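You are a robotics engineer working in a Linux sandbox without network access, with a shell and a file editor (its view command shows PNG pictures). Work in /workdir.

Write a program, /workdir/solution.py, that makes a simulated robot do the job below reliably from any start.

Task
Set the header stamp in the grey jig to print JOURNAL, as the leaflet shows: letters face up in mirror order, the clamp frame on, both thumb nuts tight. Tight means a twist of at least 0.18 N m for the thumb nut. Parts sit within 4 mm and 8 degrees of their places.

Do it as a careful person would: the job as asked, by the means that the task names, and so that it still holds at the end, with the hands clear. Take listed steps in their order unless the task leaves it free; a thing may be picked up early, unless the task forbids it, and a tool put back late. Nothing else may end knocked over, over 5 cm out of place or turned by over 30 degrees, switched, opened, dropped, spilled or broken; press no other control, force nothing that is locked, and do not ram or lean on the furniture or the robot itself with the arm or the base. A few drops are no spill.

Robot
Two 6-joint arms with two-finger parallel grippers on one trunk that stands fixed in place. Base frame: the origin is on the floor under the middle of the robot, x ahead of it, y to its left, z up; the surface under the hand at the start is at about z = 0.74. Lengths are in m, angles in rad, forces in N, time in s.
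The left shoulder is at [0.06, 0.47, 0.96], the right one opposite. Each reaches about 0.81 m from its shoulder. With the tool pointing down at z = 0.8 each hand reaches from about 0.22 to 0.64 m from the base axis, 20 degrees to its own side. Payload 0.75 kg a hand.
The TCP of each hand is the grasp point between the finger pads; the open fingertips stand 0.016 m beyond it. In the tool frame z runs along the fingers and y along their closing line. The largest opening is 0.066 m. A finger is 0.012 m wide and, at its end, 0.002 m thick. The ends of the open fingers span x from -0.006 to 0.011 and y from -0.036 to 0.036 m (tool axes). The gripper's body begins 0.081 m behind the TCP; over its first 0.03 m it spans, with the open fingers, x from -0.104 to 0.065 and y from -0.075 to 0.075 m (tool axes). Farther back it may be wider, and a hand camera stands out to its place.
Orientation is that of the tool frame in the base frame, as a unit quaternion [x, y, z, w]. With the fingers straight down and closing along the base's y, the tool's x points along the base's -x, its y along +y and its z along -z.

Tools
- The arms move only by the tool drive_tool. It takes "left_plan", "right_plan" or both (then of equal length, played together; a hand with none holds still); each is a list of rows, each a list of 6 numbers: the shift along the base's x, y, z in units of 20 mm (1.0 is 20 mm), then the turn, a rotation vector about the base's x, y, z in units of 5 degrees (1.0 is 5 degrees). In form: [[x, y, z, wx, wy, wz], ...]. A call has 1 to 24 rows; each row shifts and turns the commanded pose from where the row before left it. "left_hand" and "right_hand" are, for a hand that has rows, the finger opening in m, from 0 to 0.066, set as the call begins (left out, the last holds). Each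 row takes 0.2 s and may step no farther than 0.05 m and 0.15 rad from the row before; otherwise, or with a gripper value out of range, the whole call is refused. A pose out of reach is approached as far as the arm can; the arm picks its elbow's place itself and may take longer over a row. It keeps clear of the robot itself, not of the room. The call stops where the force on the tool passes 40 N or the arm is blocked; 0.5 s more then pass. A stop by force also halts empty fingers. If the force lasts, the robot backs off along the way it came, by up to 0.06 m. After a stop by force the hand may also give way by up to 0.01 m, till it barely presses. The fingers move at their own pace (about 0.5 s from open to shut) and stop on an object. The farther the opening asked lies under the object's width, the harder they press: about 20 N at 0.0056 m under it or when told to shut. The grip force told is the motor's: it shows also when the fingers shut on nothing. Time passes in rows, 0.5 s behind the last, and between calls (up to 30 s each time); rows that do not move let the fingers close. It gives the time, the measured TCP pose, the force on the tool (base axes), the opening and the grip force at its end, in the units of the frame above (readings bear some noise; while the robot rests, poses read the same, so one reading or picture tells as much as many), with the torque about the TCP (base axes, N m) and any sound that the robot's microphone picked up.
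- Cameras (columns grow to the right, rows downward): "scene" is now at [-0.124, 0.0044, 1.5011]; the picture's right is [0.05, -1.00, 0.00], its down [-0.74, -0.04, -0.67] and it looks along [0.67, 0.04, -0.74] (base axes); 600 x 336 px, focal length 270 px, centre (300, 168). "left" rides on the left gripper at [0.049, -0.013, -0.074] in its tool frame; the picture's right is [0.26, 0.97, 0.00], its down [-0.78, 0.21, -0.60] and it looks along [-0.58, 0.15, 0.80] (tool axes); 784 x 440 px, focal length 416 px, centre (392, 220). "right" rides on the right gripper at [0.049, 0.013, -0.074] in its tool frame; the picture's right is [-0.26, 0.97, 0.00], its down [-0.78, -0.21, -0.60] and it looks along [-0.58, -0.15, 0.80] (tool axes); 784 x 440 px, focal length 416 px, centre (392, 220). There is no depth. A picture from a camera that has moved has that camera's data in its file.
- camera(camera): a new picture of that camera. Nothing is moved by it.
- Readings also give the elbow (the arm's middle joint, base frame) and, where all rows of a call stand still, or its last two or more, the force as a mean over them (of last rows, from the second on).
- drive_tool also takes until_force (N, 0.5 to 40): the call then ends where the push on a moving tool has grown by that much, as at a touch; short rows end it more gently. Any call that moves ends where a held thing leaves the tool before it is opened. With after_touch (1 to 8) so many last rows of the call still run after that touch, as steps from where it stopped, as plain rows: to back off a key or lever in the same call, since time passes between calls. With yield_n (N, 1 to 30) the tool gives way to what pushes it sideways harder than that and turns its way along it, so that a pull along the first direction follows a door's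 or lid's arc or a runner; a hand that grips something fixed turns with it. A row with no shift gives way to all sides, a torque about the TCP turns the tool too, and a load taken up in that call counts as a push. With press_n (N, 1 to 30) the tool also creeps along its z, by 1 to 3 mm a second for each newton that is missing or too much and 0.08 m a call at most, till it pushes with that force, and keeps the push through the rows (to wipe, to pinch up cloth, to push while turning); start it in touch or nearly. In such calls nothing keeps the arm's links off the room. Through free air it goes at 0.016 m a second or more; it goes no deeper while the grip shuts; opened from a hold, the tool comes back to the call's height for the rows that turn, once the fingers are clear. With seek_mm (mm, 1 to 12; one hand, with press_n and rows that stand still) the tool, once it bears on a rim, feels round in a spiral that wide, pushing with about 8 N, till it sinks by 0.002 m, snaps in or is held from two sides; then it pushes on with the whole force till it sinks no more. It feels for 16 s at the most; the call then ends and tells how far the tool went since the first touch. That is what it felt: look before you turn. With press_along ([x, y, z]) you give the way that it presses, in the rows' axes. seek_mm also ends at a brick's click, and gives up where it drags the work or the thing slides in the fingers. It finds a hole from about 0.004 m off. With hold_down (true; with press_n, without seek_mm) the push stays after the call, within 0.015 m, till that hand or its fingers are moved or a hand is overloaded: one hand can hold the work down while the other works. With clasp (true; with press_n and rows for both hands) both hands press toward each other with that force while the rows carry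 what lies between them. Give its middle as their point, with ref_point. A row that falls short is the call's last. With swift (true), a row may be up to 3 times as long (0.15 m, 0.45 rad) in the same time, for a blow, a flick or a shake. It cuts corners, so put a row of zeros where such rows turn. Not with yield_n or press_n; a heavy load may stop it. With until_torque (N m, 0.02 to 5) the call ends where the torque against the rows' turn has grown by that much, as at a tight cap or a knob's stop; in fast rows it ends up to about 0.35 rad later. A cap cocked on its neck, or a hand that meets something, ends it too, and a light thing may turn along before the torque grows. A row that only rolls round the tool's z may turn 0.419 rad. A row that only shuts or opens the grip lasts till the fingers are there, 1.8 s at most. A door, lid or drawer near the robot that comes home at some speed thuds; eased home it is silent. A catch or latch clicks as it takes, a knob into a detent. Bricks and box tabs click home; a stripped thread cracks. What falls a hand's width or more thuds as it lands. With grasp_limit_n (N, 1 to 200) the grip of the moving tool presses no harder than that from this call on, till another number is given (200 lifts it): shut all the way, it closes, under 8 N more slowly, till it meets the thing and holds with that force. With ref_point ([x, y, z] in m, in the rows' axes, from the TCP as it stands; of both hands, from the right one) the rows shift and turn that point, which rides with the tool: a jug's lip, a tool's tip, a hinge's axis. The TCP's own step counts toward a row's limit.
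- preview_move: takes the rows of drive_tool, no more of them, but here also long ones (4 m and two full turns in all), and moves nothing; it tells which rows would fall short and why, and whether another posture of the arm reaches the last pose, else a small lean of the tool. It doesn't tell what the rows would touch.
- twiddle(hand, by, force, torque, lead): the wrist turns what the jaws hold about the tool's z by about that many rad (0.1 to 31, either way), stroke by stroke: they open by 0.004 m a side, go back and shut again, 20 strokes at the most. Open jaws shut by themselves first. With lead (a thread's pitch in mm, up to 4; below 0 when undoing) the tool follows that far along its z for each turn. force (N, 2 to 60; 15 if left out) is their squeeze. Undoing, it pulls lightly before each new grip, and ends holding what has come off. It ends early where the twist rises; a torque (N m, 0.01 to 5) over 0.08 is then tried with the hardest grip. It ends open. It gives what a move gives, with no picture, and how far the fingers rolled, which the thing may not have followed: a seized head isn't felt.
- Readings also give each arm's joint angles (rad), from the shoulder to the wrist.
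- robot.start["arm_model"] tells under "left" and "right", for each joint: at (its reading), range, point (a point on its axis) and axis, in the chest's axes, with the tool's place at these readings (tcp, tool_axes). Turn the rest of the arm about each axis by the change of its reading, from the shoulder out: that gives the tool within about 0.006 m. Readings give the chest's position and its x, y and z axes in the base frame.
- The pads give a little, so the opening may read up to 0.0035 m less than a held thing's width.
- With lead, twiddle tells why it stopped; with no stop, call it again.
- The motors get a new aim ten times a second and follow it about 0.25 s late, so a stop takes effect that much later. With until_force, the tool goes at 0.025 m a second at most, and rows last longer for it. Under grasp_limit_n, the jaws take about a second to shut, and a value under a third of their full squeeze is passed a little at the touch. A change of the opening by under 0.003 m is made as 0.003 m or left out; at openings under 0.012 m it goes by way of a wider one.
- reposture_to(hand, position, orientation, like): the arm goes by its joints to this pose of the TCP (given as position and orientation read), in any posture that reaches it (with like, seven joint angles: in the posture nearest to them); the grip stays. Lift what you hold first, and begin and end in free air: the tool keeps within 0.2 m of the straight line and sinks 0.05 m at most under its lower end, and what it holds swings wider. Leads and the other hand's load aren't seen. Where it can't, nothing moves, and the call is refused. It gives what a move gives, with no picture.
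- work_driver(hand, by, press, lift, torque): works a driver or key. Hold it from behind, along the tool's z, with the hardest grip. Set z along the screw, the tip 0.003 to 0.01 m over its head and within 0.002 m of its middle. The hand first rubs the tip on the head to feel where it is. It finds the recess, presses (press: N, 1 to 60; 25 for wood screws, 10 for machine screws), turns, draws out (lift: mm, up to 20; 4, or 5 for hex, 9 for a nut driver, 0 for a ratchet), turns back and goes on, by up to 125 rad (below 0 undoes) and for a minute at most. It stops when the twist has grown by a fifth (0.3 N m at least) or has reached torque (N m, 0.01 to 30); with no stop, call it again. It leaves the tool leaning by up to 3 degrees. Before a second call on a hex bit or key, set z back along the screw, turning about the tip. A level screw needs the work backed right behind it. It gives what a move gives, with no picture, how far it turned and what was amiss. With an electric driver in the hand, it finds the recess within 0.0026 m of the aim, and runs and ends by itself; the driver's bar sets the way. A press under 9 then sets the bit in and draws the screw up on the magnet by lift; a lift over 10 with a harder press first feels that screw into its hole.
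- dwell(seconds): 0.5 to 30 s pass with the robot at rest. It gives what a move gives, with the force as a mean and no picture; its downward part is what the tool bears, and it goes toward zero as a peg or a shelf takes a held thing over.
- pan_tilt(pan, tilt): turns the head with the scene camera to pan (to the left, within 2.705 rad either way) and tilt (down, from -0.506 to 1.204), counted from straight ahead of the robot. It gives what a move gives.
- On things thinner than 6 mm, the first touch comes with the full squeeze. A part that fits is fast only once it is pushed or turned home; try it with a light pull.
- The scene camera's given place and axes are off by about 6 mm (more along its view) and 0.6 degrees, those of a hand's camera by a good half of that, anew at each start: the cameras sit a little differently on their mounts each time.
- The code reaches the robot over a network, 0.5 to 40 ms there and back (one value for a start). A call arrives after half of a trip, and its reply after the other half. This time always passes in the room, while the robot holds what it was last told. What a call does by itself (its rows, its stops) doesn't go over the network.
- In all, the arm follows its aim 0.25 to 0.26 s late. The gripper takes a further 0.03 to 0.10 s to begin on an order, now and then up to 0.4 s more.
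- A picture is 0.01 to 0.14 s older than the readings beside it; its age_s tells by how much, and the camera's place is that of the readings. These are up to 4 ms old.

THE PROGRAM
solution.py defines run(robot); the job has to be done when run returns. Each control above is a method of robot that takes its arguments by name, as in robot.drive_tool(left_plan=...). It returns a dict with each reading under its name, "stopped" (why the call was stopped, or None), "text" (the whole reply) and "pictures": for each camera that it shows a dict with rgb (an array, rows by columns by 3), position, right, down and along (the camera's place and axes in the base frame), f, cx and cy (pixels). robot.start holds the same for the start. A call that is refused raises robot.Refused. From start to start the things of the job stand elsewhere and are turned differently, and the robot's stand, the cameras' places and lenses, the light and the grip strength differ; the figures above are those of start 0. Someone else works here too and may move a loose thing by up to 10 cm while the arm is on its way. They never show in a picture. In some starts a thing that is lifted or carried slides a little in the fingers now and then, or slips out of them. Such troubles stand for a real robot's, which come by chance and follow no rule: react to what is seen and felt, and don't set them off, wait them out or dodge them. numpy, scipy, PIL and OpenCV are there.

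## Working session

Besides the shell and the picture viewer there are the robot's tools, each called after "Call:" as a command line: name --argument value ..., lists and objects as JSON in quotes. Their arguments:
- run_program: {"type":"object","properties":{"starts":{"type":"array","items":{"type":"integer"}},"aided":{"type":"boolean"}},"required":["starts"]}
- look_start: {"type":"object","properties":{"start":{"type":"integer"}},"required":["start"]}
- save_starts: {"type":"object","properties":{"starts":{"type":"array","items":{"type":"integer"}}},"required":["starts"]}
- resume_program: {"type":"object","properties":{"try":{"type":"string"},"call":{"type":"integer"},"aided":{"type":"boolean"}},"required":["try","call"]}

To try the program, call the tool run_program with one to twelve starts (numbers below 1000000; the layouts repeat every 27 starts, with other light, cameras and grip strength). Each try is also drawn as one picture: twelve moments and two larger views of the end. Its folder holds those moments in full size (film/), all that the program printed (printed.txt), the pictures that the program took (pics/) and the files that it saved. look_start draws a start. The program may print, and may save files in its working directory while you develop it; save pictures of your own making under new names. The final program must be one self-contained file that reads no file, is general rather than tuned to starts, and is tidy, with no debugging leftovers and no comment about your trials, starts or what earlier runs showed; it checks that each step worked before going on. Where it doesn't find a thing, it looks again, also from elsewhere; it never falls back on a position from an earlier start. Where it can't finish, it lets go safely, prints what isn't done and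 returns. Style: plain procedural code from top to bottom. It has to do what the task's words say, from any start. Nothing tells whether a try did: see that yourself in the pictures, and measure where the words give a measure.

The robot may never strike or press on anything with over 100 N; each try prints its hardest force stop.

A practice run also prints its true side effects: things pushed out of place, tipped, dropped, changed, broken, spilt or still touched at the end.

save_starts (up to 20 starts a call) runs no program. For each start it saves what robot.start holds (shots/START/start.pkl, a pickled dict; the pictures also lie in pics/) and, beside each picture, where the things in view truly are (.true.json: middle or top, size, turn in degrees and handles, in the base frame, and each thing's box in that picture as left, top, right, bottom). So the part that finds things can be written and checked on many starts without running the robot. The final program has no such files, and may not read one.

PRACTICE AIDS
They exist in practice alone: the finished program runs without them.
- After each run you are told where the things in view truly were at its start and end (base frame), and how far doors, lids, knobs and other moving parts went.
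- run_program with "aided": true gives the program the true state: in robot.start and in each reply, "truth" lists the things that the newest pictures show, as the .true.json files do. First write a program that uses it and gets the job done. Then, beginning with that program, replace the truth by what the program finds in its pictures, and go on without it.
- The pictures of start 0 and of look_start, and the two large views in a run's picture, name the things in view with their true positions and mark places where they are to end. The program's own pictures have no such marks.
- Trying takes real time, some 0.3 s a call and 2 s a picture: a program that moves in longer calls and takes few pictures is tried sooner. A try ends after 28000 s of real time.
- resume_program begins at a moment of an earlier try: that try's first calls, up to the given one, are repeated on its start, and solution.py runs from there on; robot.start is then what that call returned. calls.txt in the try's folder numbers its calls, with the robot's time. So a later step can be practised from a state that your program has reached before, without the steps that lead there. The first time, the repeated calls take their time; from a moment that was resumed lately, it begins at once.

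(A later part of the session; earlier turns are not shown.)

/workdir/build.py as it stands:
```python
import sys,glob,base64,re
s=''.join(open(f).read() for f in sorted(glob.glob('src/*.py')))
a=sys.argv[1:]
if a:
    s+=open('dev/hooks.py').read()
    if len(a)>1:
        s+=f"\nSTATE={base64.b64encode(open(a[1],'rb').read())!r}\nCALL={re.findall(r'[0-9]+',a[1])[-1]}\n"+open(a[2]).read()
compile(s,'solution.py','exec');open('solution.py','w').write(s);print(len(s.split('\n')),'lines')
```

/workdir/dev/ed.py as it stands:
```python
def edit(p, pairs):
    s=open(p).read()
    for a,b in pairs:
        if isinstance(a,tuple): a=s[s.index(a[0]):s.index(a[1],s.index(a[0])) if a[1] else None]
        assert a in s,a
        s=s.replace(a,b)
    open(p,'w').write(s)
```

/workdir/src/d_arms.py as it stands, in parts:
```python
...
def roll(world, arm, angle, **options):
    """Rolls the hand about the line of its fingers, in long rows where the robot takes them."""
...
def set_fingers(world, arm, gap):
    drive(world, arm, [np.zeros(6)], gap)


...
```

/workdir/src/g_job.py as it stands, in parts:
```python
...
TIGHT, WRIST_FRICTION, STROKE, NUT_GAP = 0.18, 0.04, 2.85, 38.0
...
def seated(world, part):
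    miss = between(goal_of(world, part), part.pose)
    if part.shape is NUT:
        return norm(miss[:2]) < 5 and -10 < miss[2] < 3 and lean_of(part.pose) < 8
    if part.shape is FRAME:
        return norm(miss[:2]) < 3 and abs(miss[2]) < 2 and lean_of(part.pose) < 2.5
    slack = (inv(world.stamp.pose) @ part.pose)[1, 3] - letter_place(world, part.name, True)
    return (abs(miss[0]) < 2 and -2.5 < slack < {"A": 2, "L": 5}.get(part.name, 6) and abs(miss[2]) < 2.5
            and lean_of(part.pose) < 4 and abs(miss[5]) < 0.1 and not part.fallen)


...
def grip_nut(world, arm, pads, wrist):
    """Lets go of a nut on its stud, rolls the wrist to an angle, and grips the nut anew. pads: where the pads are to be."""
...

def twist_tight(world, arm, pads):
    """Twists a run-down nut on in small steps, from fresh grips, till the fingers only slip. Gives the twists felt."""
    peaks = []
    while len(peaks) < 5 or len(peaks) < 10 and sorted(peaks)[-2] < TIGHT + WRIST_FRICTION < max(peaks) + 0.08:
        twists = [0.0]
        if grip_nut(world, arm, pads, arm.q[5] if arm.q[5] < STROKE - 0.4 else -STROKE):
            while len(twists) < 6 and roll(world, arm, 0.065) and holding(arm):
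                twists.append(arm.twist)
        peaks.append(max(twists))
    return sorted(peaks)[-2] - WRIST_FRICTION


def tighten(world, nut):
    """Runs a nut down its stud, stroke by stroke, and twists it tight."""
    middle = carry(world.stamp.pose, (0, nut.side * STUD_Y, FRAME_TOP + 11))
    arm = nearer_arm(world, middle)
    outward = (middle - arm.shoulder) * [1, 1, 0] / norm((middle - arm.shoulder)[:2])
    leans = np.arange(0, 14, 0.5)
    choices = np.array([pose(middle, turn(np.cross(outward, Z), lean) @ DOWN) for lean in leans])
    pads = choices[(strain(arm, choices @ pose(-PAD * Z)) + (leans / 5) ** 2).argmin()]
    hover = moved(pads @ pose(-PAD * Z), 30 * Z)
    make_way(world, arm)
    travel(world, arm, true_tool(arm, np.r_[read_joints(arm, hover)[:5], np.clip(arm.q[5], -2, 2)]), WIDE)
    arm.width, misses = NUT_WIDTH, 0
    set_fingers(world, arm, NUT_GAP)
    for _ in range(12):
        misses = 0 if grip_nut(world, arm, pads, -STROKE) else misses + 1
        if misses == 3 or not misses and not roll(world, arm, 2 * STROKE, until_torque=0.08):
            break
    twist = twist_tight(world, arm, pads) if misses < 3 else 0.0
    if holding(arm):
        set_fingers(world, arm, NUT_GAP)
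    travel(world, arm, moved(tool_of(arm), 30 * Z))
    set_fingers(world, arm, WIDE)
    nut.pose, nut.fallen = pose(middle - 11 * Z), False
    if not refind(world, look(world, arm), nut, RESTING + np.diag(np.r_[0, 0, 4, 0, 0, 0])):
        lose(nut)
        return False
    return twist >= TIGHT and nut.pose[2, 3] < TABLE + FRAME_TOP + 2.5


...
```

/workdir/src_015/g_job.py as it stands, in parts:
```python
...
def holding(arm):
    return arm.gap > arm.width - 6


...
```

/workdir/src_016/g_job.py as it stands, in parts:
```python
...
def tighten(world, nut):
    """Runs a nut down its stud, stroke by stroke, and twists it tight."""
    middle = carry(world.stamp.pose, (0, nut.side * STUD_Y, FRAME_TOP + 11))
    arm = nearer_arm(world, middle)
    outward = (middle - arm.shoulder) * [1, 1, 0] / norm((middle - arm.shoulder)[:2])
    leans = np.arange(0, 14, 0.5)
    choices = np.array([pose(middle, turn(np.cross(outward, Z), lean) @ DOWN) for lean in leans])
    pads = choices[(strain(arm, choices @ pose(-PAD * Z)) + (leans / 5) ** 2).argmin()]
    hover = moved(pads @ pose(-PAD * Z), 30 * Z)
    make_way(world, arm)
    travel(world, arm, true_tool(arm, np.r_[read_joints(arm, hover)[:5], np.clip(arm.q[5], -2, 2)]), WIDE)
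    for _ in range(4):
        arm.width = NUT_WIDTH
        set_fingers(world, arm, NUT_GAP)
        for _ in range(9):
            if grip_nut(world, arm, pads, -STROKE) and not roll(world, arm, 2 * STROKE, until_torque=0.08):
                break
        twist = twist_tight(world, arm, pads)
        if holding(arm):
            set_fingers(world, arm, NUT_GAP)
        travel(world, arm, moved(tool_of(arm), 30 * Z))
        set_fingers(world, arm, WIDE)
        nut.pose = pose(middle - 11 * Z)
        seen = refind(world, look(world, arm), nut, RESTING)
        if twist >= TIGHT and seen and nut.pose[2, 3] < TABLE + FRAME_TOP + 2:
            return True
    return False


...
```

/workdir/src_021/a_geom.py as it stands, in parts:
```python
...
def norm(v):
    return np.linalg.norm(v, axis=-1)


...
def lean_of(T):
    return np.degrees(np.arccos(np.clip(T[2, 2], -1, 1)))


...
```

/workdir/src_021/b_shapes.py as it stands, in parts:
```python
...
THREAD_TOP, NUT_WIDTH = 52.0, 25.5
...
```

```bash
cd /workdir && grep -n "PART first nut" runs/024_start14/log.txt; awk '/PART first nut/{n++} n>=2' runs/024_start14/log.txt | grep -v "miss \|fingers" | cut -c1-170 | head -230
```

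```text
394:[265 533s] PART first nut real 844s cpu 120s
442:[298 594s] PART first nut real 957s cpu 128s
527:[382 704s] PART first nut real 1145s cpu 129s
530:[382 704s] PART first nut real 1145s cpu 129s
599:[448 782s] PART first nut real 1276s cpu 129s
602:[448 782s] PART first nut real 1276s cpu 129s
681:[526 888s] PART first nut real 1476s cpu 130s
684:[526 888s] PART first nut real 1476s cpu 130s
[298 594s] PART first nut real 957s cpu 128s
[305 605s]    line_up False -0.6 6.6 14.0 1.0 -1.1 0.1 z 57.0
[312 615s]    line_up True -0.4 0.2 0.6 0.0 -0.0 0.0 z 57.0
[314 622s]    roll 5.70 True q5 2.84 twist -0.01 gap 24.6 pads [ -0.4 -92.2  54. ]
[321 634s]    line_up True 0.6 -1.0 -1.7 0.0 0.0 -0.4 z 57.0
[323 639s]    ! drive_tool stopped in row 9 (right hand): the torque grew by the amount asked; the commanded pose is now the measured one stopped in row 9 (right hand): t
[323 639s]    roll 5.70 False q5 0.40 twist -0.06 gap 24.2 pads [  1.3 -91.7  53.3]
[328 646s]    line_up True 0.2 -1.1 -1.0 -0.2 0.4 -0.0 z 57.0
[330 648s]    roll 0.07 True q5 0.46 twist 0.01 gap 24.4 pads [  0.1 -92.   55.8]
[331 649s]    roll 0.07 True q5 0.52 twist 0.07 gap 24.4 pads [  0.  -91.9  55.8]
[332 650s]    roll 0.07 True q5 0.58 twist 0.07 gap 24.4 pads [ -0.1 -91.9  55.8]
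[333 650s]    roll 0.07 True q5 0.64 twist 0.08 gap 24.4 pads [  0.  -91.8  55.7]
[334 651s]    roll 0.07 True q5 0.71 twist 0.08 gap 24.4 pads [  0.1 -91.8  55.6]
[341 662s]    line_up True 0.4 -1.0 -1.3 -0.0 0.3 -0.2 z 57.0
[343 664s]    roll 0.07 True q5 0.77 twist 0.10 gap 24.4 pads [ -0.  -91.9  55. ]
[344 664s]    roll 0.07 True q5 0.83 twist 0.06 gap 24.4 pads [ -0.  -91.8  55. ]
[345 665s]    roll 0.07 True q5 0.90 twist 0.06 gap 24.4 pads [  0.1 -91.7  54.9]
[346 666s]    roll 0.07 True q5 0.96 twist 0.03 gap 24.4 pads [  0.1 -91.7  54.8]
[347 667s]    roll 0.07 True q5 1.03 twist 0.04 gap 24.4 pads [  0.1 -91.8  54.8]
[352 674s]    line_up True 1.3 0.2 2.7 0.3 -0.6 -0.1 z 57.0
[354 676s]    roll 0.07 True q5 1.08 twist 0.10 gap 24.6 pads [  1.  -92.3  59. ]
[355 676s]    roll 0.07 True q5 1.16 twist 0.03 gap 24.6 pads [  1.  -92.3  58.9]
[356 677s]    roll 0.07 True q5 1.22 twist 0.11 gap 24.8 pads [  0.9 -92.3  58.9]
[357 678s]    roll 0.07 True q5 1.29 twist 0.06 gap 24.8 pads [  0.8 -92.4  58.9]
[358 678s]    roll 0.07 True q5 1.35 twist 0.08 gap 24.8 pads [  0.8 -92.4  58.8]
[363 686s]    line_up True 1.2 -0.6 -0.2 -0.2 0.4 -0.2 z 57.0
[365 688s]    roll 0.07 True q5 1.41 twist 0.03 gap 24.6 pads [  1.7 -92.4  56.5]
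[366 688s]    roll 0.07 True q5 1.47 twist 0.04 gap 24.6 pads [  1.3 -92.6  56.6]
[367 689s]    roll 0.07 True q5 1.54 twist 0.03 gap 24.6 pads [  1.3 -92.5  56.5]
[368 690s]    roll 0.07 True q5 1.60 twist 0.04 gap 24.6 pads [  1.3 -92.5  56.4]
[369 691s]    roll 0.07 True q5 1.67 twist 0.08 gap 24.6 pads [  1.2 -92.6  56.3]
[372 695s]    line_up True -0.9 0.3 -0.7 0.0 0.0 0.0 z 57.0
[374 696s]    roll 0.07 True q5 1.72 twist -0.01 gap 24.4 pads [ -0.8 -91.8  56. ]
[375 697s]    roll 0.07 True q5 1.79 twist 0.05 gap 24.4 pads [ -0.7 -91.8  55.9]
[376 698s]    roll 0.07 True q5 1.86 twist 0.05 gap 24.4 pads [ -0.6 -91.8  55.9]
[377 699s]    roll 0.07 True q5 1.92 twist 0.00 gap 24.4 pads [ -0.5 -91.8  55.8]
[378 699s]    roll 0.07 True q5 1.99 twist 0.01 gap 24.4 pads [ -0.5 -91.8  55.8]
[378 699s]  TWIST 0.06
[382 704s]   refind first nut True score 0.72 alike 0.78 n 138 moved -0.8 0.2 4.4 -0.1 0.0 -0.0 | truth-est [2.8 0.4 0.1] yaw 32.0 tilt 0
[382 704s] TIGHT first nut False ('-0.8 -91.9 50.4 -0.1 0.0 -0.1', '| truth-est [2.8 0.4 0.1] yaw 32.0 tilt 0') [122.0, -122.0]
[382 704s] PART first nut real 1145s cpu 129s
[382 704s]  SEATED first nut True -0.8 0.2 -1.6 -0.1 0.0 -0.1 in stamp -0.8 -91.9 50.4 -0.1 0.0 -0.1
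[382 704s] DONE first nut True
[382 704s] PART first nut real 1145s cpu 129s
[389 715s]    line_up True -0.5 0.9 -0.3 -0.1 -0.1 0.0 z 57.0
[391 720s]    ! drive_tool stopped in row 11 (right hand): the torque grew by the amount asked; the commanded pose is now the measured one stopped in row 11 (right hand):
[391 720s]    roll 5.70 False q5 0.74 twist -0.02 gap 24.4 pads [ -0.1 -91.8  53.8]
[394 724s]    line_up True 0.4 -0.3 -0.5 -0.2 0.2 0.6 z 57.0
[396 726s]    roll 0.07 True q5 0.79 twist 0.04 gap 24.4 pads [ -0.1 -92.3  55.4]
[397 726s]    roll 0.07 True q5 0.85 twist 0.00 gap 24.4 pads [  0.1 -92.3  55.3]
[398 727s]    roll 0.07 True q5 0.91 twist 0.03 gap 24.4 pads [ -0.1 -92.3  55.3]
[399 728s]    roll 0.07 True q5 0.98 twist 0.08 gap 24.4 pads [ -0.2 -92.4  55.3]
[400 729s]    roll 0.07 True q5 1.05 twist 0.07 gap 24.4 pads [ -0.1 -92.3  55.1]
[405 737s]    line_up True -1.1 0.6 -1.1 -0.4 0.1 0.2 z 57.0
[407 738s]    roll 0.07 True q5 1.10 twist 0.05 gap 24.4 pads [ -0.8 -91.5  54.9]
[408 739s]    roll 0.07 True q5 1.17 twist 0.02 gap 24.4 pads [ -0.7 -91.4  54.8]
[409 740s]    roll 0.07 True q5 1.24 twist 0.04 gap 24.4 pads [ -0.7 -91.3  54.7]
[410 740s]    roll 0.07 True q5 1.30 twist 0.07 gap 24.4 pads [ -0.8 -91.2  54.7]
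[411 741s]    roll 0.07 True q5 1.37 twist 0.03 gap 24.4 pads [ -1.1 -91.5  54.7]
[416 749s]    line_up True -1.1 0.7 -1.0 -0.2 0.1 0.0 z 57.0
[418 750s]    roll 0.07 True q5 1.43 twist 0.08 gap 24.4 pads [ -1.1 -91.1  55.5]
[419 751s]    roll 0.07 True q5 1.49 twist 0.07 gap 24.4 pads [ -0.9 -91.   55.5]
[420 752s]    roll 0.07 True q5 1.56 twist 0.07 gap 24.4 pads [ -0.7 -91.2  55.5]
[421 752s]    roll 0.07 True q5 1.62 twist 0.04 gap 24.4 pads [ -0.7 -91.2  55.5]
[422 753s]    roll 0.07 True q5 1.68 twist 0.07 gap 24.4 pads [ -0.7 -91.1  55.5]
[427 761s]    line_up True -0.4 -0.7 0.4 0.1 -0.2 -0.1 z 57.0
[429 762s]    roll 0.07 True q5 1.74 twist 0.05 gap 24.6 pads [ -0.1 -92.8  57.1]
[430 763s]    roll 0.07 True q5 1.81 twist 0.04 gap 24.6 pads [  0.1 -92.7  57. ]
[431 764s]    roll 0.07 True q5 1.87 twist 0.02 gap 24.6 pads [  0.  -92.7  57. ]
[432 765s]    roll 0.07 True q5 1.94 twist 0.07 gap 24.6 pads [  0.2 -92.7  56.9]
[433 766s]    roll 0.07 True q5 2.00 twist 0.03 gap 24.6 pads [  0.1 -92.7  57. ]
[438 773s]    line_up True -0.9 -0.3 -1.5 -0.0 0.1 0.0 z 57.0
[440 775s]    roll 0.07 True q5 2.06 twist -0.00 gap 24.4 pads [ -0.8 -92.5  54.9]
[441 775s]    roll 0.07 True q5 2.13 twist -0.04 gap 24.4 pads [ -0.7 -92.6  54.9]
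[442 776s]    roll 0.07 True q5 2.19 twist 0.03 gap 24.4 pads [ -0.5 -92.5  54.8]
[443 777s]    roll 0.07 True q5 2.26 twist 0.07 gap 24.4 pads [ -0.5 -92.5  54.7]
[444 778s]    roll 0.07 True q5 2.32 twist 0.06 gap 24.4 pads [ -0.6 -92.5  54.7]
[444 778s]  TWIST 0.04
[448 782s]   refind first nut True score 0.72 alike 0.78 n 138 moved -0.8 -0.0 3.2 -0.0 0.0 0.0 | truth-est [2.8 0.6 0.3] yaw -78.0 tilt 0
[448 782s] TIGHT first nut False ('-0.8 -92.1 49.2 -0.0 0.0 -0.1', '| truth-est [2.8 0.6 0.3] yaw -78.0 tilt 0') [-168.0, -122.0]
[448 782s] PART first nut real 1276s cpu 129s
[448 782s]  SEATED first nut True -0.8 -0.0 -2.8 -0.0 0.0 -0.1 in stamp -0.8 -92.1 49.2 -0.0 0.0 -0.1
[448 782s] DONE first nut True
[448 782s] PART first nut real 1276s cpu 129s
[454 791s]    line_up True -0.3 0.9 1.9 0.1 -0.6 0.1 z 57.0
[456 798s]    roll 5.70 True q5 2.84 twist 0.05 gap 24.4 pads [ -0.4 -92.3  53.9]
[460 805s]    line_up True -0.3 0.0 -0.2 -0.2 0.1 0.0 z 57.0
[462 811s]    roll 5.70 True q5 2.84 twist 0.01 gap 24.4 pads [ -0.1 -92.   53.2]
[467 821s]    line_up True -1.2 -0.2 -1.3 -0.1 0.3 0.2 z 57.0
[469 826s]    ! drive_tool stopped in row 11 (right hand): the torque grew by the amount asked; the commanded pose is now the measured one stopped in row 11 (right hand):
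[469 826s]    roll 5.70 False q5 1.11 twist -0.06 gap 24.4 pads [ -0.3 -92.5  53.5]
[474 833s]    line_up True 0.8 0.4 1.1 -0.1 -0.0 -0.0 z 57.0
[476 835s]    roll 0.07 True q5 1.17 twist 0.01 gap 24.8 pads [  1.3 -92.4  57.9]
[477 836s]    roll 0.07 True q5 1.24 twist 0.04 gap 24.8 pads [  1.1 -92.5  57.8]
[478 836s]    roll 0.07 True q5 1.30 twist 0.06 gap 24.8 pads [  1.1 -92.5  57.8]
[479 837s]    roll 0.07 True q5 1.37 twist 0.05 gap 24.8 pads [  1.1 -92.5  57.8]
[480 838s]    roll 0.07 True q5 1.43 twist 0.08 gap 24.8 pads [  1.  -92.6  57.7]
[484 844s]    line_up True -0.1 0.5 0.8 -0.0 0.1 -0.0 z 57.0
[486 845s]    roll 0.07 True q5 1.49 twist 0.02 gap 24.6 pads [ -0.1 -91.4  57.1]
[487 846s]    roll 0.07 True q5 1.55 twist 0.02 gap 24.6 pads [  0.  -91.4  57. ]
[488 847s]    roll 0.07 True q5 1.62 twist 0.02 gap 24.6 pads [  0.1 -91.3  57. ]
[489 848s]    roll 0.07 True q5 1.68 twist 0.01 gap 24.6 pads [  0.1 -91.3  57. ]
[490 848s]    roll 0.07 True q5 1.75 twist 0.06 gap 24.6 pads [  0.2 -91.3  56.9]
[497 859s]    line_up True 0.7 1.2 1.6 0.0 -0.3 0.1 z 57.0
[499 861s]    roll 0.07 True q5 1.81 twist 0.04 gap 24.6 pads [  0.1 -90.9  57.9]
[500 861s]    roll 0.07 True q5 1.87 twist 0.05 gap 24.6 pads [  0.  -90.9  57.9]
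[501 862s]    roll 0.07 True q5 1.94 twist 0.08 gap 24.6 pads [ -0.1 -91.   57.9]
[502 863s]    roll 0.07 True q5 2.01 twist -0.02 gap 24.6 pads [ -0.1 -90.9  57.9]
[503 864s]    roll 0.07 True q5 2.07 twist 0.04 gap 24.6 pads [ -0.  -91.   57.9]
[507 870s]    line_up True 0.1 1.1 2.2 -0.1 -0.2 0.1 z 57.0
[509 871s]    roll 0.07 True q5 2.12 twist 0.06 gap 24.6 pads [ -0.2 -91.1  58.2]
[510 872s]    roll 0.07 True q5 2.19 twist 0.02 gap 24.6 pads [  0.1 -91.1  58.1]
[511 873s]    roll 0.07 True q5 2.25 twist 0.03 gap 24.6 pads [  0.2 -91.1  58. ]
[512 873s]    roll 0.07 True q5 2.32 twist 0.05 gap 24.4 pads [  0.1 -91.2  58.1]
[513 874s]    roll 0.07 True q5 2.39 twist -0.03 gap 24.4 pads [  0.2 -91.2  58. ]
[516 878s]    line_up True -0.5 -0.8 -1.9 -0.0 0.1 0.2 z 57.0
[518 880s]    roll 0.07 True q5 2.44 twist 0.04 gap 24.4 pads [ -1.7 -92.6  53.4]
[519 881s]    roll 0.07 True q5 2.50 twist 0.08 gap 24.4 pads [ -1.4 -92.6  53.2]
[520 881s]    roll 0.07 True q5 2.57 twist 0.08 gap 24.4 pads [ -1.8 -93.   53.1]
[521 882s]    roll 0.07 True q5 2.63 twist 0.09 gap 24.4 pads [ -1.7 -93.1  53. ]
[522 883s]    roll 0.07 True q5 2.70 twist 0.04 gap 24.4 pads [ -1.7 -93.1  52.8]
[522 883s]  TWIST 0.04
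[526 888s]   refind first nut True score 0.72 alike 0.84 n 137 moved -0.5 0.6 1.5 -0.1 0.1 -0.0 | truth-est [ 2.4 -0.1 -1. ] yaw 22.0 tilt 0
[526 888s] TIGHT first nut False ('-0.5 -91.5 47.5 -0.1 0.1 -0.1', '| truth-est [ 2.4 -0.1 -1. ] yaw 22.0 tilt 0') [-68.0, -122.0]
[526 888s] PART first nut real 1476s cpu 130s
[526 888s]  SEATED first nut True -0.5 0.6 -4.5 -0.1 0.1 -0.1 in stamp -0.5 -91.5 47.5 -0.1 0.1 -0.1
[526 888s] DONE first nut True
[526 888s] PART first nut real 1476s cpu 130s
[535 903s]    line_up True 1.0 -0.0 -0.5 0.0 -0.1 0.0 z 57.0
[537 910s]    ! drive_tool stopped in row 14 (right hand): the torque grew by the amount asked; the commanded pose is now the measured one stopped in row 14 (right hand):
[537 910s]    roll 5.70 False q5 2.46 twist -0.20 gap 24.4 pads [ -0.6 -91.8  53.7]
[546 925s]    line_up True 0.9 -1.0 -1.0 0.1 -0.2 0.1 z 57.0
[548 926s]    roll 0.07 True q5 -2.80 twist 0.07 gap 24.6 pads [  0.5 -92.2  55.7]
[549 927s]    roll 0.07 True q5 -2.75 twist 0.21 gap 24.4 pads [  0.5 -92.1  55.7]
[550 928s]    roll 0.07 True q5 -2.69 twist 0.28 gap 24.4 pads [  0.8 -92.1  55.7]
[551 929s]    roll 0.07 True q5 -2.63 twist 0.32 gap 24.4 pads [  1.2 -91.9  55.5]
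[552 929s]    roll 0.07 True q5 -2.57 twist 0.36 gap 24.6 pads [  1.2 -91.9  55.6]
[557 937s]    line_up True 0.1 -0.6 -1.5 -0.1 0.1 -0.1 z 57.0
[559 938s]    roll 0.07 True q5 -2.54 twist 0.33 gap 25.0 pads [ -0.1 -92.5  55.3]
[560 939s]    roll 0.07 True q5 -2.47 twist 0.30 gap 25.2 pads [ -0.4 -92.4  55.2]
[561 940s]    roll 0.07 True q5 -2.40 twist 0.22 gap 25.2 pads [  0.1 -92.4  54.8]
[562 940s]    roll 0.07 True q5 -2.32 twist 0.17 gap 25.2 pads [  0.6 -92.3  54.4]
[563 941s]    roll 0.07 True q5 -2.26 twist 0.15 gap 24.8 pads [ -0.3 -92.4  54.5]
[569 951s]    line_up True -0.1 0.6 1.5 0.2 -0.2 0.1 z 57.0
[571 952s]    roll 0.07 True q5 -2.22 twist 0.15 gap 24.4 pads [ -0.2 -92.   58.3]
[572 953s]    roll 0.07 True q5 -2.16 twist 0.23 gap 24.4 pads [  0.2 -91.9  58.2]
[573 954s]    roll 0.07 True q5 -2.11 twist 0.27 gap 24.6 pads [  0.5 -92.1  58.2]
[574 954s]    roll 0.07 True q5 -2.05 twist 0.35 gap 24.6 pads [  0.8 -92.4  58.3]
[575 955s]    roll 0.07 True q5 -1.98 twist 0.35 gap 24.8 pads [  1.5 -93.   58.2]
[578 959s]    line_up True 0.1 -0.4 1.3 0.3 -0.2 0.0 z 57.0
[580 961s]    roll 0.07 True q5 -1.96 twist 0.26 gap 25.2 pads [ -0.2 -92.6  56.8]
[581 962s]    roll 0.07 True q5 -1.89 twist 0.25 gap 25.4 pads [ -1.  -92.4  56.9]
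[582 962s]    roll 0.07 True q5 -1.81 twist 0.22 gap 25.2 pads [ -0.8 -92.3  56.9]
[583 963s]    roll 0.07 True q5 -1.74 twist 0.09 gap 25.0 pads [ -0.2 -93.   56.8]
[584 964s]    roll 0.07 True q5 -1.67 twist 0.17 gap 24.6 pads [  0.7 -93.6  56.7]
[589 971s]    line_up True -0.4 -0.4 -2.1 -0.5 0.7 0.1 z 57.0
[591 973s]    roll 0.07 True q5 -1.63 twist 0.18 gap 24.6 pads [  0.3 -92.1  54.3]
[592 974s]    roll 0.07 True q5 -1.58 twist 0.34 gap 24.6 pads [  0.4 -92.3  54.3]
[593 975s]    roll 0.07 True q5 -1.52 twist 0.34 gap 24.8 pads [ -0.  -92.5  54. ]
[594 975s]    roll 0.07 True q5 -1.45 twist 0.29 gap 25.2 pads [  0.3 -93.1  54.2]
[595 976s]    roll 0.07 True q5 -1.39 twist 0.31 gap 25.2 pads [  0.8 -93.8  54.2]
[595 976s]  TWIST 0.31
[599 981s]   stamp right True score 0.80 alike 0.00 n 121 seen-model 0.1 -0.1 -0.0 -0.0 0.1 -0.0 rest 0.1 -0.0 -0.0 0.0 0.1 -0.0
[599 981s]   refind first nut True score 0.81 alike 0.92 n 138 moved -0.2 -0.5 1.1 0.0 0.0 0.0 | truth-est [ 2.2  1.  -1.6] yaw 58.0 tilt 0
[599 981s] TIGHT first nut True ('-0.2 -92.6 47.1 0.0 0.0 -0.1', '| truth-est [ 2.2  1.  -1.6] yaw 58.0 tilt 0') [-32.0, -122.0]
[599 981s] PART second nut real 1638s cpu 131s
[599 981s]  SEATED second nut False 165.0 35.9 -51.6 0.0 -0.1 -0.1 in stamp 165.0 127.6 0.4 0.0 -0.1 -0.1
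[599 981s]  plan second nut left cost 8.5 final True w 25.5 tool in part [-5.3  3.1 19.8] z [ 0.48 -0.28 -0.83] x [-0.7  0.4 -0.6] to 512.6 111.7 792.0 0.0 0.0 0.1 lean 0
[602 991s]   refind second nut True score 0.74 alike 0.79 n 141 moved -0.4 -0.2 -0.7 -0.1 0.1 -0.0 | truth-est [ 2.8 -0.4 -0.2] yaw -32.0 tilt 0
[602 991s]  SEATED second nut False 164.6 35.7 -52.3 -0.0 0.0 -0.1 in stamp 164.7 127.5 -0.3 -0.0 0.0 -0.1
[607 1000s]    line_up True 0.7 0.2 1.1 0.1 0.2 0.0 z 3.7
[608 1001s]    sink -0.7 1.2 -1.3 0.1 0.3 0.1 in stamp 164.0 128.7 -1.6 0.1 0.3 -0.1
[609 1002s]  plan left left cost 6.1 final True w 25.5 tool in part [-4.3  3.3 18.8] z [ 0.49 -0.28 -0.82] x [-0.7  0.4 -0.6] to 512.6 111.7 792.0 0.0 0.0 30.1 lean 0
[611 1006s]   grip True score 0.62 alike 0.00 n 110 moved 0.7 0.4 0.6 0.2 -2.0 0.0 gap 24.8 | truth-est [ 3.1  0.3 -0.5] yaw -31.1 tilt 1
[617 1016s]    line_up False -0.8 -1.2 -0.6 -0.1 -0.0 -0.1 z 61.0
[617 1016s]  plan left left cost 5.5 final True w 25.5 tool in part [-4.6  3.  18.3] z [ 0.46 -0.27 -0.84] x [-0.7  0.4 -0.5] to 512.6 111.7 792.0 0.0 0.0 30.1 lean 0
[619 1019s]   grip True score 0.62 alike 0.00 n 109 moved 0.2 0.2 -0.1 0.4 0.1 -0.0 gap 24.8 | truth-est [3.1 0.  0.1] yaw -32.2 tilt 2
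[624 1027s]    line_up True -0.1 0.5 -0.6 -0.3 -0.1 -0.5 z 61.0
[625 1028s]    sink -0.9 0.5 1.2 0.0 0.0 0.1 in stamp -0.9 92.6 52.2 0.0 0.0 30.1
[629 1032s]   refind second nut True score 0.65 alike 0.88 n 140 moved -0.7 0.1 -0.2 -0.1 0.2 0.0 | truth-est [ 4.  -0.2 -0.5] yaw -31.2 tilt 0
[629 1032s]  SEATED second nut True -1.7 0.6 0.0 -0.1 0.3 30.1 in stamp -1.7 92.7 52.0 -0.0 0.3 30.1
[629 1032s] DONE second nut True
[629 1032s] PART second nut real 1713s cpu 135s
[635 1041s]    line_up True -0.4 -0.2 -0.5 0.3 0.1 -0.2 z 57.0
[637 1047s]    roll 5.70 True q5 2.84 twist 0.05 gap 24.4 pads [ 0.6 92.3 53.9]
[642 1056s]    line_up True 1.0 -0.5 0.6 0.1 0.0 0.0 z 57.0
[644 1061s]    roll 5.70 True q5 2.84 twist -0.03 gap 24.4 pads [ 0.5 92.1 55.3]
[648 1068s]    line_up True -0.5 0.8 -0.9 0.1 -0.0 0.0 z 57.0
[650 1074s]    roll 5.70 True q5 2.84 twist 0.04 gap 24.2 pads [-0.8 93.  53.8]
[655 1083s]    line_up True -0.9 0.7 0.8 -0.2 -0.2 0.0 z 57.0
[657 1089s]    roll 5.70 True q5 2.84 twist 0.06 gap 24.2 pads [ 0.1 92.3 56. ]
[664 1101s]    line_up True 0.8 -0.6 -1.7 0.0 -0.2 0.0 z 57.0
[666 1107s]    roll 5.70 True q5 2.84 twist 0.06 gap 24.4 pads [-0.4 92.  54.3]
[670 1114s]    line_up True -0.3 -0.4 1.3 -0.3 -0.3 0.0 z 57.0
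[672 1121s]    roll 5.70 True q5 2.84 twist 0.06 gap 24.4 pads [-0.3 92.  56.1]
[676 1128s]    line_up True 0.5 0.2 -1.7 0.2 0.5 0.3 z 57.0
[678 1131s]    ! drive_tool stopped in row 11 (left hand): the torque grew by the amount asked; the commanded pose is now the measured one stopped in row 11 (left hand): 
[678 1131s]    roll 5.70 False q5 0.68 twist -0.36 gap 21.6 pads [ -0.6 100.3  53.2]
[681 1134s]    roll 0.10 True q5 0.67 twist 0.00 gap 37.6 pads [ 3.8 90.5 68.6]
[685 1140s]    line_up True 0.3 -1.1 -1.6 0.0 -0.1 0.1 z 57.0
[687 1142s]    roll 0.07 True q5 0.70 twist 0.38 gap 24.6 pads [ 0.6 91.1 54.9]
[688 1143s]    roll 0.07 True q5 0.77 twist 0.33 gap 24.8 pads [ 0.4 91.4 54.8]
[689 1144s]    roll 0.07 True q5 0.84 twist 0.26 gap 25.0 pads [ 0.4 91.3 54.6]
[690 1145s]    roll 0.07 True q5 0.91 twist 0.20 gap 24.8 pads [ 0.5 91.4 54.5]
[691 1146s]    roll 0.07 True q5 0.99 twist 0.08 gap 24.6 pads [ 0.2 90.6 54. ]
[694 1149s]    line_up True -0.3 -0.1 -1.5 -0.2 0.4 0.0 z 57.0
[696 1151s]    roll 0.07 True q5 1.05 twist 0.11 gap 24.4 pads [-0.6 91.6 54.8]
[697 1151s]    roll 0.07 True q5 1.10 twist 0.26 gap 24.4 pads [-0.7 91.8 54.8]
[698 1152s]    roll 0.07 True q5 1.16 twist 0.29 gap 24.4 pads [ 0.  92.1 54.5]
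[699 1153s]    roll 0.07 True q5 1.22 twist 0.36 gap 24.4 pads [ 0.1 92.9 54.6]
[700 1154s]    roll 0.07 True q5 1.29 twist 0.32 gap 24.6 pads [ 0.7 93.3 54.6]
[703 1157s]    line_up True -0.6 0.5 -2.2 0.1 1.1 -0.0 z 57.0
[705 1159s]    roll 0.07 True q5 1.33 twist 0.31 gap 24.8 pads [-0.1 92.5 54.7]
[706 1160s]    roll 0.07 True q5 1.40 twist 0.21 gap 25.0 pads [-0.1 92.3 54.3]
[707 1160s]    roll 0.07 True q5 1.47 twist 0.16 gap 24.8 pads [-0.1 92.9 54.5]
[708 1161s]    roll 0.07 True q5 1.54 twist 0.10 gap 24.4 pads [-0.  92.9 54.4]
[709 1162s]    roll 0.07 True q5 1.60 twist 0.13 gap 24.4 pads [ 0.2 93.  54.3]
[715 1171s]    line_up True 0.2 0.8 -0.3 -0.0 0.1 0.4 z 57.0
[717 1172s]    roll 0.07 True q5 1.64 twist 0.25 gap 24.4 pads [ 0.2 92.9 56.3]
[718 1173s]    roll 0.07 True q5 1.69 twist 0.26 gap 24.4 pads [ 0.2 93.1 56.3]
[719 1174s]    roll 0.07 True q5 1.76 twist 0.34 gap 24.4 pads [ 0.5 93.7 56. ]
[720 1174s]    roll 0.07 True q5 1.82 twist 0.36 gap 24.6 pads [ 1.2 94.1 56.2]
[721 1175s]    roll 0.07 True q5 1.91 twist 0.13 gap 24.2 pads [ 2.3 94.4 56.4]
[727 1184s]    line_up True 0.9 -0.7 1.7 0.2 0.1 -0.2 z 57.0
[729 1185s]    roll 0.07 True q5 1.95 twist 0.24 gap 25.0 pads [ 1.3 92.3 57.9]
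[730 1186s]    roll 0.07 True q5 2.03 twist 0.08 gap 24.6 pads [ 1.4 92.3 57.8]
[731 1187s]    roll 0.07 True q5 2.10 twist 0.11 gap 24.4 pads [ 2.2 92.6 57.5]
[732 1188s]    roll 0.07 True q5 2.15 twist 0.19 gap 24.4 pads [ 2.1 92.6 57.4]
[733 1188s]    roll 0.07 True q5 2.21 twist 0.28 gap 24.4 pads [ 1.9 92.6 57.3]
[733 1188s]  TWIST 0.32
```

```bash
cd /workdir && cp -r src src_024 && cat > /tmp/e1.py <<'EOF'
import sys; sys.path.insert(0,'dev')
from ed import edit
edit('src/g_job.py', [
(('def twist_tight(world, arm, pads):', 'def tighten(world, nut):'), '''def twist_on(world, arm, pads):
    """Twists a nut on in small steps from a fresh grip, as far as the fingers hold. Gives the greatest twist felt."""
    twists = [WRIST_FRICTION]
    if grip_nut(world, arm, pads, arm.q[5] if arm.q[5] < STROKE - 0.4 else -STROKE):
        while len(twists) < 6 and roll(world, arm, 0.065) and holding(arm):
            twists.append(arm.twist)
    return max(twists) - WRIST_FRICTION


def run_down(world, arm, pads):
    """Turns a nut down its stud, stroke by stroke, till it also resists a fresh grip. Gives the twist felt there."""
    misses = 0
    for _ in range(16):
        misses = 0 if grip_nut(world, arm, pads, -STROKE) else misses + 1
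        if misses == 3:
            break
        if not misses and not roll(world, arm, 2 * STROKE, until_torque=0.08):
            twist = twist_on(world, arm, pads)
            if twist > 0.6 * TIGHT:
                return twist
    return 0.0


def twist_tight(world, arm, pads):
    """Runs a nut down and twists it on from several grips. Gives the twist that two of them have reached."""
    peaks = [0.0, run_down(world, arm, pads)]
    while max(peaks) and len(peaks) < (6 if sorted(peaks)[-2] >= TIGHT else 11):
        peaks.append(twist_on(world, arm, pads))
    return sorted(peaks)[-2]


'''),
('''    arm.width, misses = NUT_WIDTH, 0
    set_fingers(world, arm, NUT_GAP)
    for _ in range(12):
        misses = 0 if grip_nut(world, arm, pads, -STROKE) else misses + 1
        if misses == 3 or not misses and not roll(world, arm, 2 * STROKE, until_torque=0.08):
            break
    twist = twist_tight(world, arm, pads) if misses < 3 else 0.0
''', '''    arm.width = NUT_WIDTH
    set_fingers(world, arm, NUT_GAP)
    twist = twist_tight(world, arm, pads)
'''),
('norm(miss[:2]) < 3 and abs(miss[2]) < 2 and lean_of(part.pose) < 2.5', 'norm(miss[:2]) < 3 and -5 < miss[2] < 3.5 and lean_of(part.pose) < 2.5'),
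])
EOF
cat dev/ed.py; grep -h "SEATED frame True\|SEATED frame False [-0-9.]* [-0-9.]* -\?[0-9]\.[0-9] " runs/*/log.txt | cut -c1-140 | tail -20; head -5 runs/024_start14/calls.txt | cut -c1-300; ls runs/024_start14 | grep -v "^d[0-9]"
```

```text
def edit(p, pairs):
    s=open(p).read()
    for a,b in pairs:
        if isinstance(a,tuple): a=s[s.index(a[0]):s.index(a[1],s.index(a[0])) if a[1] else None]
        assert a in s,a
        s=s.replace(a,b)
    open(p,'w').write(s)
[202 355s]  SEATED frame True 0.8 0.8 -0.1 0.1 -0.4 -0.0 in stamp 0.8 0.8 37.9 0.1 -0.4 -0.0
[275 465s]  SEATED frame True -0.7 -0.4 0.3 -0.4 -0.2 -0.1 in stamp -0.7 -0.4 38.3 -0.4 -0.2 -0.1
[247 457s]  SEATED frame False 1.3 -0.3 4.2 -0.0 -0.3 0.1 in stamp 1.3 -0.3 42.2 -0.0 -0.3 0.1
[267 486s]  SEATED frame True 1.2 0.1 -1.4 -0.3 0.0 -0.2 in stamp 1.2 0.1 36.6 -0.3 0.0 -0.2
[387 726s]  SEATED frame True 1.3 -1.0 -1.5 0.1 -0.3 0.0 in stamp 1.3 -1.0 36.5 0.1 -0.3 0.0
[265 533s]  SEATED frame True -0.2 1.2 -2.0 0.6 -0.2 0.3 in stamp -0.2 1.2 36.0 0.6 -0.2 0.3
1 3.5 s drive_tool
2 7.2 s drive_tool
3 8.3 s pan_tilt
4 8.3 s camera
5 13.3 s drive_tool
calls.txt
film
film.png
log.txt
pics
printed.txt
solution.py
state_107.pkl
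state_139.pkl
state_175.pkl
state_195.pkl
state_211.pkl
state_230.pkl
state_265.pkl
state_298.pkl
state_382.pkl
state_448.pkl
state_50.pkl
state_526.pkl
state_599.pkl
state_629.pkl
state_88.pkl
views.pkl
```

```bash
cd /workdir && grep -l "SEATED frame False 1.3 -0.3 4.2" runs/*/log.txt; f=$(grep -l "SEATED frame False 1.3 -0.3 4.2" runs/*/log.txt); grep -B16 -A8 "SEATED frame False 1.3 -0.3 4.2" $f | cut -c1-200; grep -h "refind frame" runs/01[5-9]*/log.txt runs/02*/log.txt | cut -c1-200
```

```text
runs/015_start22/log.txt
[234 437s]    fingers 0 -> 39.3 force 32.9
[234 437s]  plan right right cost 1.7 final True w 40.0 tool in part [  2.1 -12.   18.3] z [-0.    0.26 -0.96] x [0.  1.  0.3] to 464.1 -82.0 778.0 0.0 0.0 0.0
[235 440s]     travel right True [466. -94. 841.] miss 0.1 0.9 1.0 0.0 0.1 0.1 gap 39.3
[236 440s]   grip True score 0.81 alike 0.31 n 146 moved 1.8 0.3 -0.7 -0.2 -0.3 0.0 gap 39.3 | truth-est [1.1 2.7 0.7] yaw -0.1 tilt 0
[237 443s]       miss 2.0 -0.4 -0.0 -0.0 -0.2 0.0
[238 444s]       miss 0.5 1.3 0.4 0.2 0.2 -0.0
[239 446s]       miss -0.3 -0.9 -0.2 -0.0 -0.2 0.1
[239 446s]    line_up True -0.2 -0.9 -0.2 -0.0 -0.2 0.1 z 67.0
[240 447s]    sink -0.6 -0.7 -0.8 -0.2 0.1 0.2 in stamp -0.6 -0.7 53.2 -0.2 0.1 0.2
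[241 448s]    sink 0.3 0.0 1.2 -0.0 -0.0 0.2 in stamp 0.3 0.0 48.2 -0.0 -0.0 0.2
[242 449s]    sink 1.2 1.0 7.2 0.3 -0.2 0.3 in stamp 1.2 1.0 43.2 0.3 -0.2 0.3
[243 453s]    swing 16 [2. 0. 0.] in stamp 1.3 1.4 42.7 0.4 -0.4 0.1
[244 454s]    fingers 55.0 -> 55.4 force 0.1
[245 456s]     travel right True [466. -94. 841.] miss -0.3 1.6 0.6 -0.0 0.2 0.1 gap 55.4
[246 457s]    fingers 66.0 -> 66.0 force 0.0
[247 457s]   refind frame True score 0.86 alike 0.74 n 114 moved 0.0 -1.8 -0.6 -0.4 0.1 0.0 | truth-est [1.7 4.3 1.8] yaw -0.1 tilt 0
[247 457s]  SEATED frame False 1.3 -0.3 4.2 -0.0 -0.3 0.1 in stamp 1.3 -0.3 42.2 -0.0 -0.3 0.1
[247 457s]  plan frame right cost 1.3 final True w 40.0 tool in part [ 0.   0.  17.5] z [-0. -0. -1.] x [ 0.  1. -0.] to 464.1 -82.0 778.0 0.0 0.0 0.0
[248 460s]     travel right True [465. -82. 840.] miss 1.0 -1.2 0.3 0.2 0.1 -0.0 gap 66.0
[249 460s]   refind frame True score 0.86 alike 0.75 n 111 moved 0.2 0.1 0.2 -0.1 0.1 -0.2 | truth-est [1.4 4.2 1.6] yaw 0.0 tilt 0
[250 462s]       miss -2.5 1.9 -0.2 -0.1 0.0 0.2
[251 464s]       miss -2.2 -1.3 -2.8 -0.5 0.4 -0.0
[252 466s]       miss 1.6 -0.6 -1.1 -0.0 -0.0 -0.1
[252 466s]    line_up True 1.6 -0.6 -1.1 -0.0 -0.0 -0.1 z 46.4
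[253 466s]    sink 0.9 -1.3 -0.6 0.1 -0.1 -0.1 in stamp 2.4 -1.6 41.8 -0.0 -0.3 -0.2
[38 93s]   refind frame True score 0.95 alike 0.87 n 325 moved -4.8 0.2 5.5 -0.1 0.1 0.9 | truth-est [1.8 2.4 0.5] yaw 0.1 tilt 0
[229 427s]   refind frame True score 0.81 alike 0.72 n 162 moved 0.3 0.5 -0.1 -0.1 -0.3 -0.2 | truth-est [1.5 1.9 0.5] yaw 0.3 tilt 0
[247 457s]   refind frame True score 0.86 alike 0.74 n 114 moved 0.0 -1.8 -0.6 -0.4 0.1 0.0 | truth-est [1.7 4.3 1.8] yaw -0.1 tilt 0
[249 460s]   refind frame True score 0.86 alike 0.75 n 111 moved 0.2 0.1 0.2 -0.1 0.1 -0.2 | truth-est [1.4 4.2 1.6] yaw 0.0 tilt 0
[267 486s]   refind frame True score 0.80 alike 0.75 n 111 moved 0.1 -0.4 -1.0 -0.4 -0.1 -0.1 | truth-est [0.6 2.9 1.4] yaw 0.1 tilt 0
[38 92s]   refind frame True score 0.89 alike 0.83 n 250 moved -6.2 5.9 3.8 -0.0 -0.8 -1.0 | truth-est [6.2 3.9 2.2] yaw 0.0 tilt 0
[327 601s]   refind frame True score 0.84 alike 0.88 n 274 moved -0.9 -0.6 1.6 -0.0 0.1 -0.1 | truth-est [7.1 4.5 0.6] yaw 0.1 tilt 0
[341 623s]   refind frame True score 0.81 alike 0.80 n 178 moved 0.2 0.4 0.1 -0.0 -0.1 0.0 | truth-est [ 5.9  1.6 -0.7] yaw -0.1 tilt 0
[344 634s]   refind frame True score 0.88 alike 0.79 n 152 moved -0.6 -0.3 -0.1 0.2 -0.2 0.1 | truth-est [ 6.5  1.9 -0.5] yaw -0.2 tilt 0
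[355 666s]   refind frame True score 0.96 alike 0.91 n 318 moved 4.2 6.0 -8.4 -0.0 -0.1 2.5 | truth-est [6.8 3.2 0.4] yaw 0.5 tilt 0
[358 675s]   refind frame True score 0.90 alike 0.76 n 151 moved -0.7 0.2 0.0 -0.1 -0.1 0.0 | truth-est [7.5 2.9 0.4] yaw 0.5 tilt 0
[387 726s]   refind frame True score 0.85 alike 0.66 n 103 moved 0.1 -1.2 -1.0 -0.1 -0.0 -0.3 | truth-est [6.5 4.1 1.5] yaw 0.1 tilt 0
[38 101s]   refind frame True score 0.85 alike 0.80 n 240 moved -6.6 4.9 5.7 0.2 -0.3 1.0 | truth-est [ 2.6 -0.4  0.3] yaw -0.0 tilt 0
[234 479s]   refind frame True score 0.84 alike 0.87 n 280 moved 0.7 -0.6 0.6 -0.4 -0.3 -0.4 | truth-est [ 1.9  0.1 -0.3] yaw 0.4 tilt 0
[247 500s]   refind frame True score 0.74 alike 0.71 n 185 moved -0.2 -0.1 -1.5 0.2 -0.1 0.4 | truth-est [1.8 1.4 0.4] yaw -0.0 tilt 0
[251 513s]   refind frame True score 0.75 alike 0.73 n 158 moved -0.3 0.5 -0.1 -0.3 0.4 0.1 | truth-est [2.2 0.9 0.5] yaw -0.1 tilt 0
[265 533s]   refind frame True score 0.78 alike 0.81 n 110 moved 0.2 0.3 -1.1 0.5 0.0 0.1 | truth-est [ 2.3 -0.7  2. ] yaw -0.5 tilt 0
```

```bash
cd /workdir && sed -i 's/-5 < miss\[2\] < 3.5/-5 < miss[2] < 2.2/' /tmp/e1.py && python3 /tmp/e1.py && sed -n '/^def grip_nut/,/^def new_world/p' src/g_job.py && python3 build.py dev && python3 -c "import solution" && rm -f log.txt
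```

```text
def grip_nut(world, arm, pads, wrist):
    """Lets go of a nut on its stud, rolls the wrist to an angle, and grips the nut anew. pads: where the pads are to be."""
    if holding(arm):
        set_fingers(world, arm, NUT_GAP)
    follow(world, arm, lift_path(arm, max(2, pads[2, 3] + PAD + 14 - tool_of(arm)[2, 3])))
    if abs(wrist - arm.q[5]) > 0.1:
        roll(world, arm, wrist - arm.q[5])
    q = read_joints(arm, pads @ pose(-PAD * Z))
    goal = true_tool(arm, np.r_[q[:5], wrist]) @ pose(PAD * Z)
    line_up(world, arm, pose(PAD * Z), goal, 1.1, gap=NUT_GAP)
    miss = between(goal, tool_of(arm) @ pose(PAD * Z))
    if norm(miss[:2]) > 3 or abs(miss[2]) > 3.5:
        return False
    set_fingers(world, arm, 0)
    return holding(arm)


def twist_on(world, arm, pads):
    """Twists a nut on in small steps from a fresh grip, as far as the fingers hold. Gives the greatest twist felt."""
    twists = [WRIST_FRICTION]
    if grip_nut(world, arm, pads, arm.q[5] if arm.q[5] < STROKE - 0.4 else -STROKE):
        while len(twists) < 6 and roll(world, arm, 0.065) and holding(arm):
            twists.append(arm.twist)
    return max(twists) - WRIST_FRICTION


def run_down(world, arm, pads):
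    """Turns a nut down its stud, stroke by stroke, till it also resists a fresh grip. Gives the twist felt there."""
    misses = 0
    for _ in range(16):
        misses = 0 if grip_nut(world, arm, pads, -STROKE) else misses + 1
        if misses == 3:
            break
        if not misses and not roll(world, arm, 2 * STROKE, until_torque=0.08):
            twist = twist_on(world, arm, pads)
            if twist > 0.6 * TIGHT:
                return twist
    return 0.0


def twist_tight(world, arm, pads):
    """Runs a nut down and twists it on from several grips. Gives the twist that two of them have reached."""
    peaks = [0.0, run_down(world, arm, pads)]
    while max(peaks) and len(peaks) < (6 if sorted(peaks)[-2] >= TIGHT else 11):
        peaks.append(twist_on(world, arm, pads))
    return sorted(peaks)[-2]


def tighten(world, nut):
    """Runs a nut down its stud, stroke by stroke, and twists it tight."""
    middle = carry(world.stamp.pose, (0, nut.side * STUD_Y, FRAME_TOP + 11))
    arm = nearer_arm(world, middle)
    outward = (middle - arm.shoulder) * [1, 1, 0] / norm((middle - arm.shoulder)[:2])
    leans = np.arange(0, 14, 0.5)
    choices = np.array([pose(middle, turn(np.cross(outward, Z), lean) @ DOWN) for lean in leans])
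    pads = choices[(strain(arm, choices @ pose(-PAD * Z)) + (leans / 5) ** 2).argmin()]
    hover = moved(pads @ pose(-PAD * Z), 30 * Z)
    make_way(world, arm)
    travel(world, arm, true_tool(arm, np.r_[read_joints(arm, hover)[:5], np.clip(arm.q[5], -2, 2)]), WIDE)
    arm.width = NUT_WIDTH
    set_fingers(world, arm, NUT_GAP)
    twist = twist_tight(world, arm, pads)
    if holding(arm):
        set_fingers(world, arm, NUT_GAP)
    travel(world, arm, moved(tool_of(arm), 30 * Z))
    set_fingers(world, arm, WIDE)
    nut.pose, nut.fallen = pose(middle - 11 * Z), False
    if not refind(world, look(world, arm), nut, RESTING + np.diag(np.r_[0, 0, 4, 0, 0, 0])):
        lose(nut)
        return False
    return twist >= TIGHT and nut.pose[2, 3] < TABLE + FRAME_TOP + 2.5


def new_world(robot):
1774 lines
```

Call:
run_program --starts '[28,47]' --aided true

```text
start 28: the program ran to its end; ended at 1833 s after 912 calls; force stops 0; side effects: none; picture: runs/025_start28/film.png
truly, at the start (base frame, m): letter block middle [0.488, 0.257, 0.76], turned -97.0 degrees; letter block middle [0.375, -0.215, 0.76], turned -103.0 degrees; letter block middle [0.439, -0.23, 0.76], turned -103.0 degrees; letter block middle [0.363, -0.264, 0.76], turned -103.0 degrees; letter block middle [0.554, 0.248, 0.76], turned -97.0 degrees; letter block middle [0.495, 0.306, 0.76], turned -97.0 degrees; letter block middle [0.56, 0.298, 0.76], turned -97.0 degrees; clamp frame middle [0.551, 0.005, 0.758], turned -98.0 degrees; thumb nut middle [0.651, 0.177, 0.746], turned 109.0 degrees; thumb nut middle [0.638, -0.131, 0.746], turned 76.0 degrees; header stamp block middle [0.465, 0.02, 0.772], turned -90.0 degrees; teal type tray middle [0.524, 0.277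, 0.745], turned -97.0 degrees; frame rest middle [0.551, 0.005, 0.747], turned -98.0 degrees; blue type tray middle [0.401, -0.247, 0.745], turned -103.0 degrees
truly, at the end (base frame, m): letter block middle [0.511, -0.063, 0.759], turned 172.0 degrees; letter block middle [0.466, -0.028, 0.786], turned -90.0 degrees; letter block middle [0.466, -0.011, 0.786], turned -90.0 degrees; letter block middle [0.466, 0.005, 0.786], turned -90.0 degrees; letter block middle [0.466, 0.022, 0.786], turned -90.0 degrees; letter block middle [0.466, 0.039, 0.786], turned -90.0 degrees; letter block middle [0.466, 0.066, 0.781], turned -90.0 degrees; clamp frame middle [0.365, 0.003, 0.744], turned -90.0 degrees; fountain pen cap middle [0.428, -0.47, 0.777], turned -90.0 degrees; fountain pen cap middle [0.428, -0.515, 0.777], turned -90.0 degrees; nib section middle [0.485, -0.47, 0.784], turned 90.0 degrees; nib section middle [0.485, -0.515, 0.784], turned 90.0 degrees; fountain pen cap middle [0.428, -0.56, 0.777], turned -90.0 degrees; nib holder middle [0.455, -0.515, 0.767], turned -90.0 degrees; blue type tray middle [0.401, -0.247, 0.745], turned -103.0 degrees; nib section middle [0.485, -0.56, 0.784], turned 90.0 degrees
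Not done: frame, first nut, second nut

start 47: the program ran to its end; ended at 1003 s after 567 calls; force stops 0; side effects: none; picture: runs/025_start47/film.png
truly, at the start (base frame, m): letter block middle [0.51, 0.267, 0.76], turned -95.0 degrees; letter block middle [0.5, -0.171, 0.76], turned -90.0 degrees; letter block middle [0.566, -0.172, 0.76], turned -90.0 degrees; letter block middle [0.5, -0.221, 0.76], turned -90.0 degrees; letter block middle [0.576, 0.261, 0.76], turned -95.0 degrees; letter block middle [0.514, 0.317, 0.76], turned -95.0 degrees; letter block middle [0.58, 0.311, 0.76], turned -95.0 degrees; clamp frame middle [0.593, 0.027, 0.758], turned -90.0 degrees; thumb nut middle [0.39, 0.149, 0.746], turned 34.0 degrees; fountain pen cap middle [0.478, -0.56, 0.777], turned -90.0 degrees; nib section middle [0.535, -0.56, 0.784], turned 90.0 degrees; fountain pen cap middle [0.478, -0.515, 0.777], turned -90.0 degrees; marble pen stand middle [0.525, -0.74, 0.764], turned -90.0 degrees; nib holder middle [0.505, -0.515, 0.767], turned -90.0 degrees; fountain pen cap middle [0.478, -0.47, 0.777], turned -90.0 degrees; ink bottle middle [0.63, -0.84, 0.766], turned -90.0 degrees
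truly, at the end (base frame, m): letter block middle [0.515, -0.03, 0.786], turned -90.0 degrees; letter block middle [0.515, -0.015, 0.786], turned -90.0 degrees; letter block middle [0.515, 0.002, 0.786], turned -90.0 degrees; letter block middle [0.515, 0.018, 0.786], turned -90.0 degrees; letter block middle [0.515, 0.035, 0.786], turned -90.0 degrees; letter block middle [0.515, 0.052, 0.786], turned -90.0 degrees; letter block middle [0.515, 0.068, 0.786], turned -90.0 degrees; clamp frame middle [0.515, 0.02, 0.782], turned -90.0 degrees; thumb nut middle [0.515, -0.072, 0.792], turned -164.0 degrees; thumb nut middle [0.515, 0.112, 0.792], turned -56.0 degrees; fountain pen cap middle [0.478, -0.47, 0.777], turned -90.0 degrees; fountain pen cap middle [0.478, -0.515, 0.777], turned -90.0 degrees; nib section middle [0.535, -0.47, 0.784], turned 90.0 degrees; fountain pen cap middle [0.478, -0.56, 0.777], turned -90.0 degrees; nib section middle [0.535, -0.515, 0.784], turned 90.0 degrees; nib holder middle [0.505, -0.515, 0.767], turned -90.0 degrees
JOURNAL is set, the frame is on and both nuts are tight.
```

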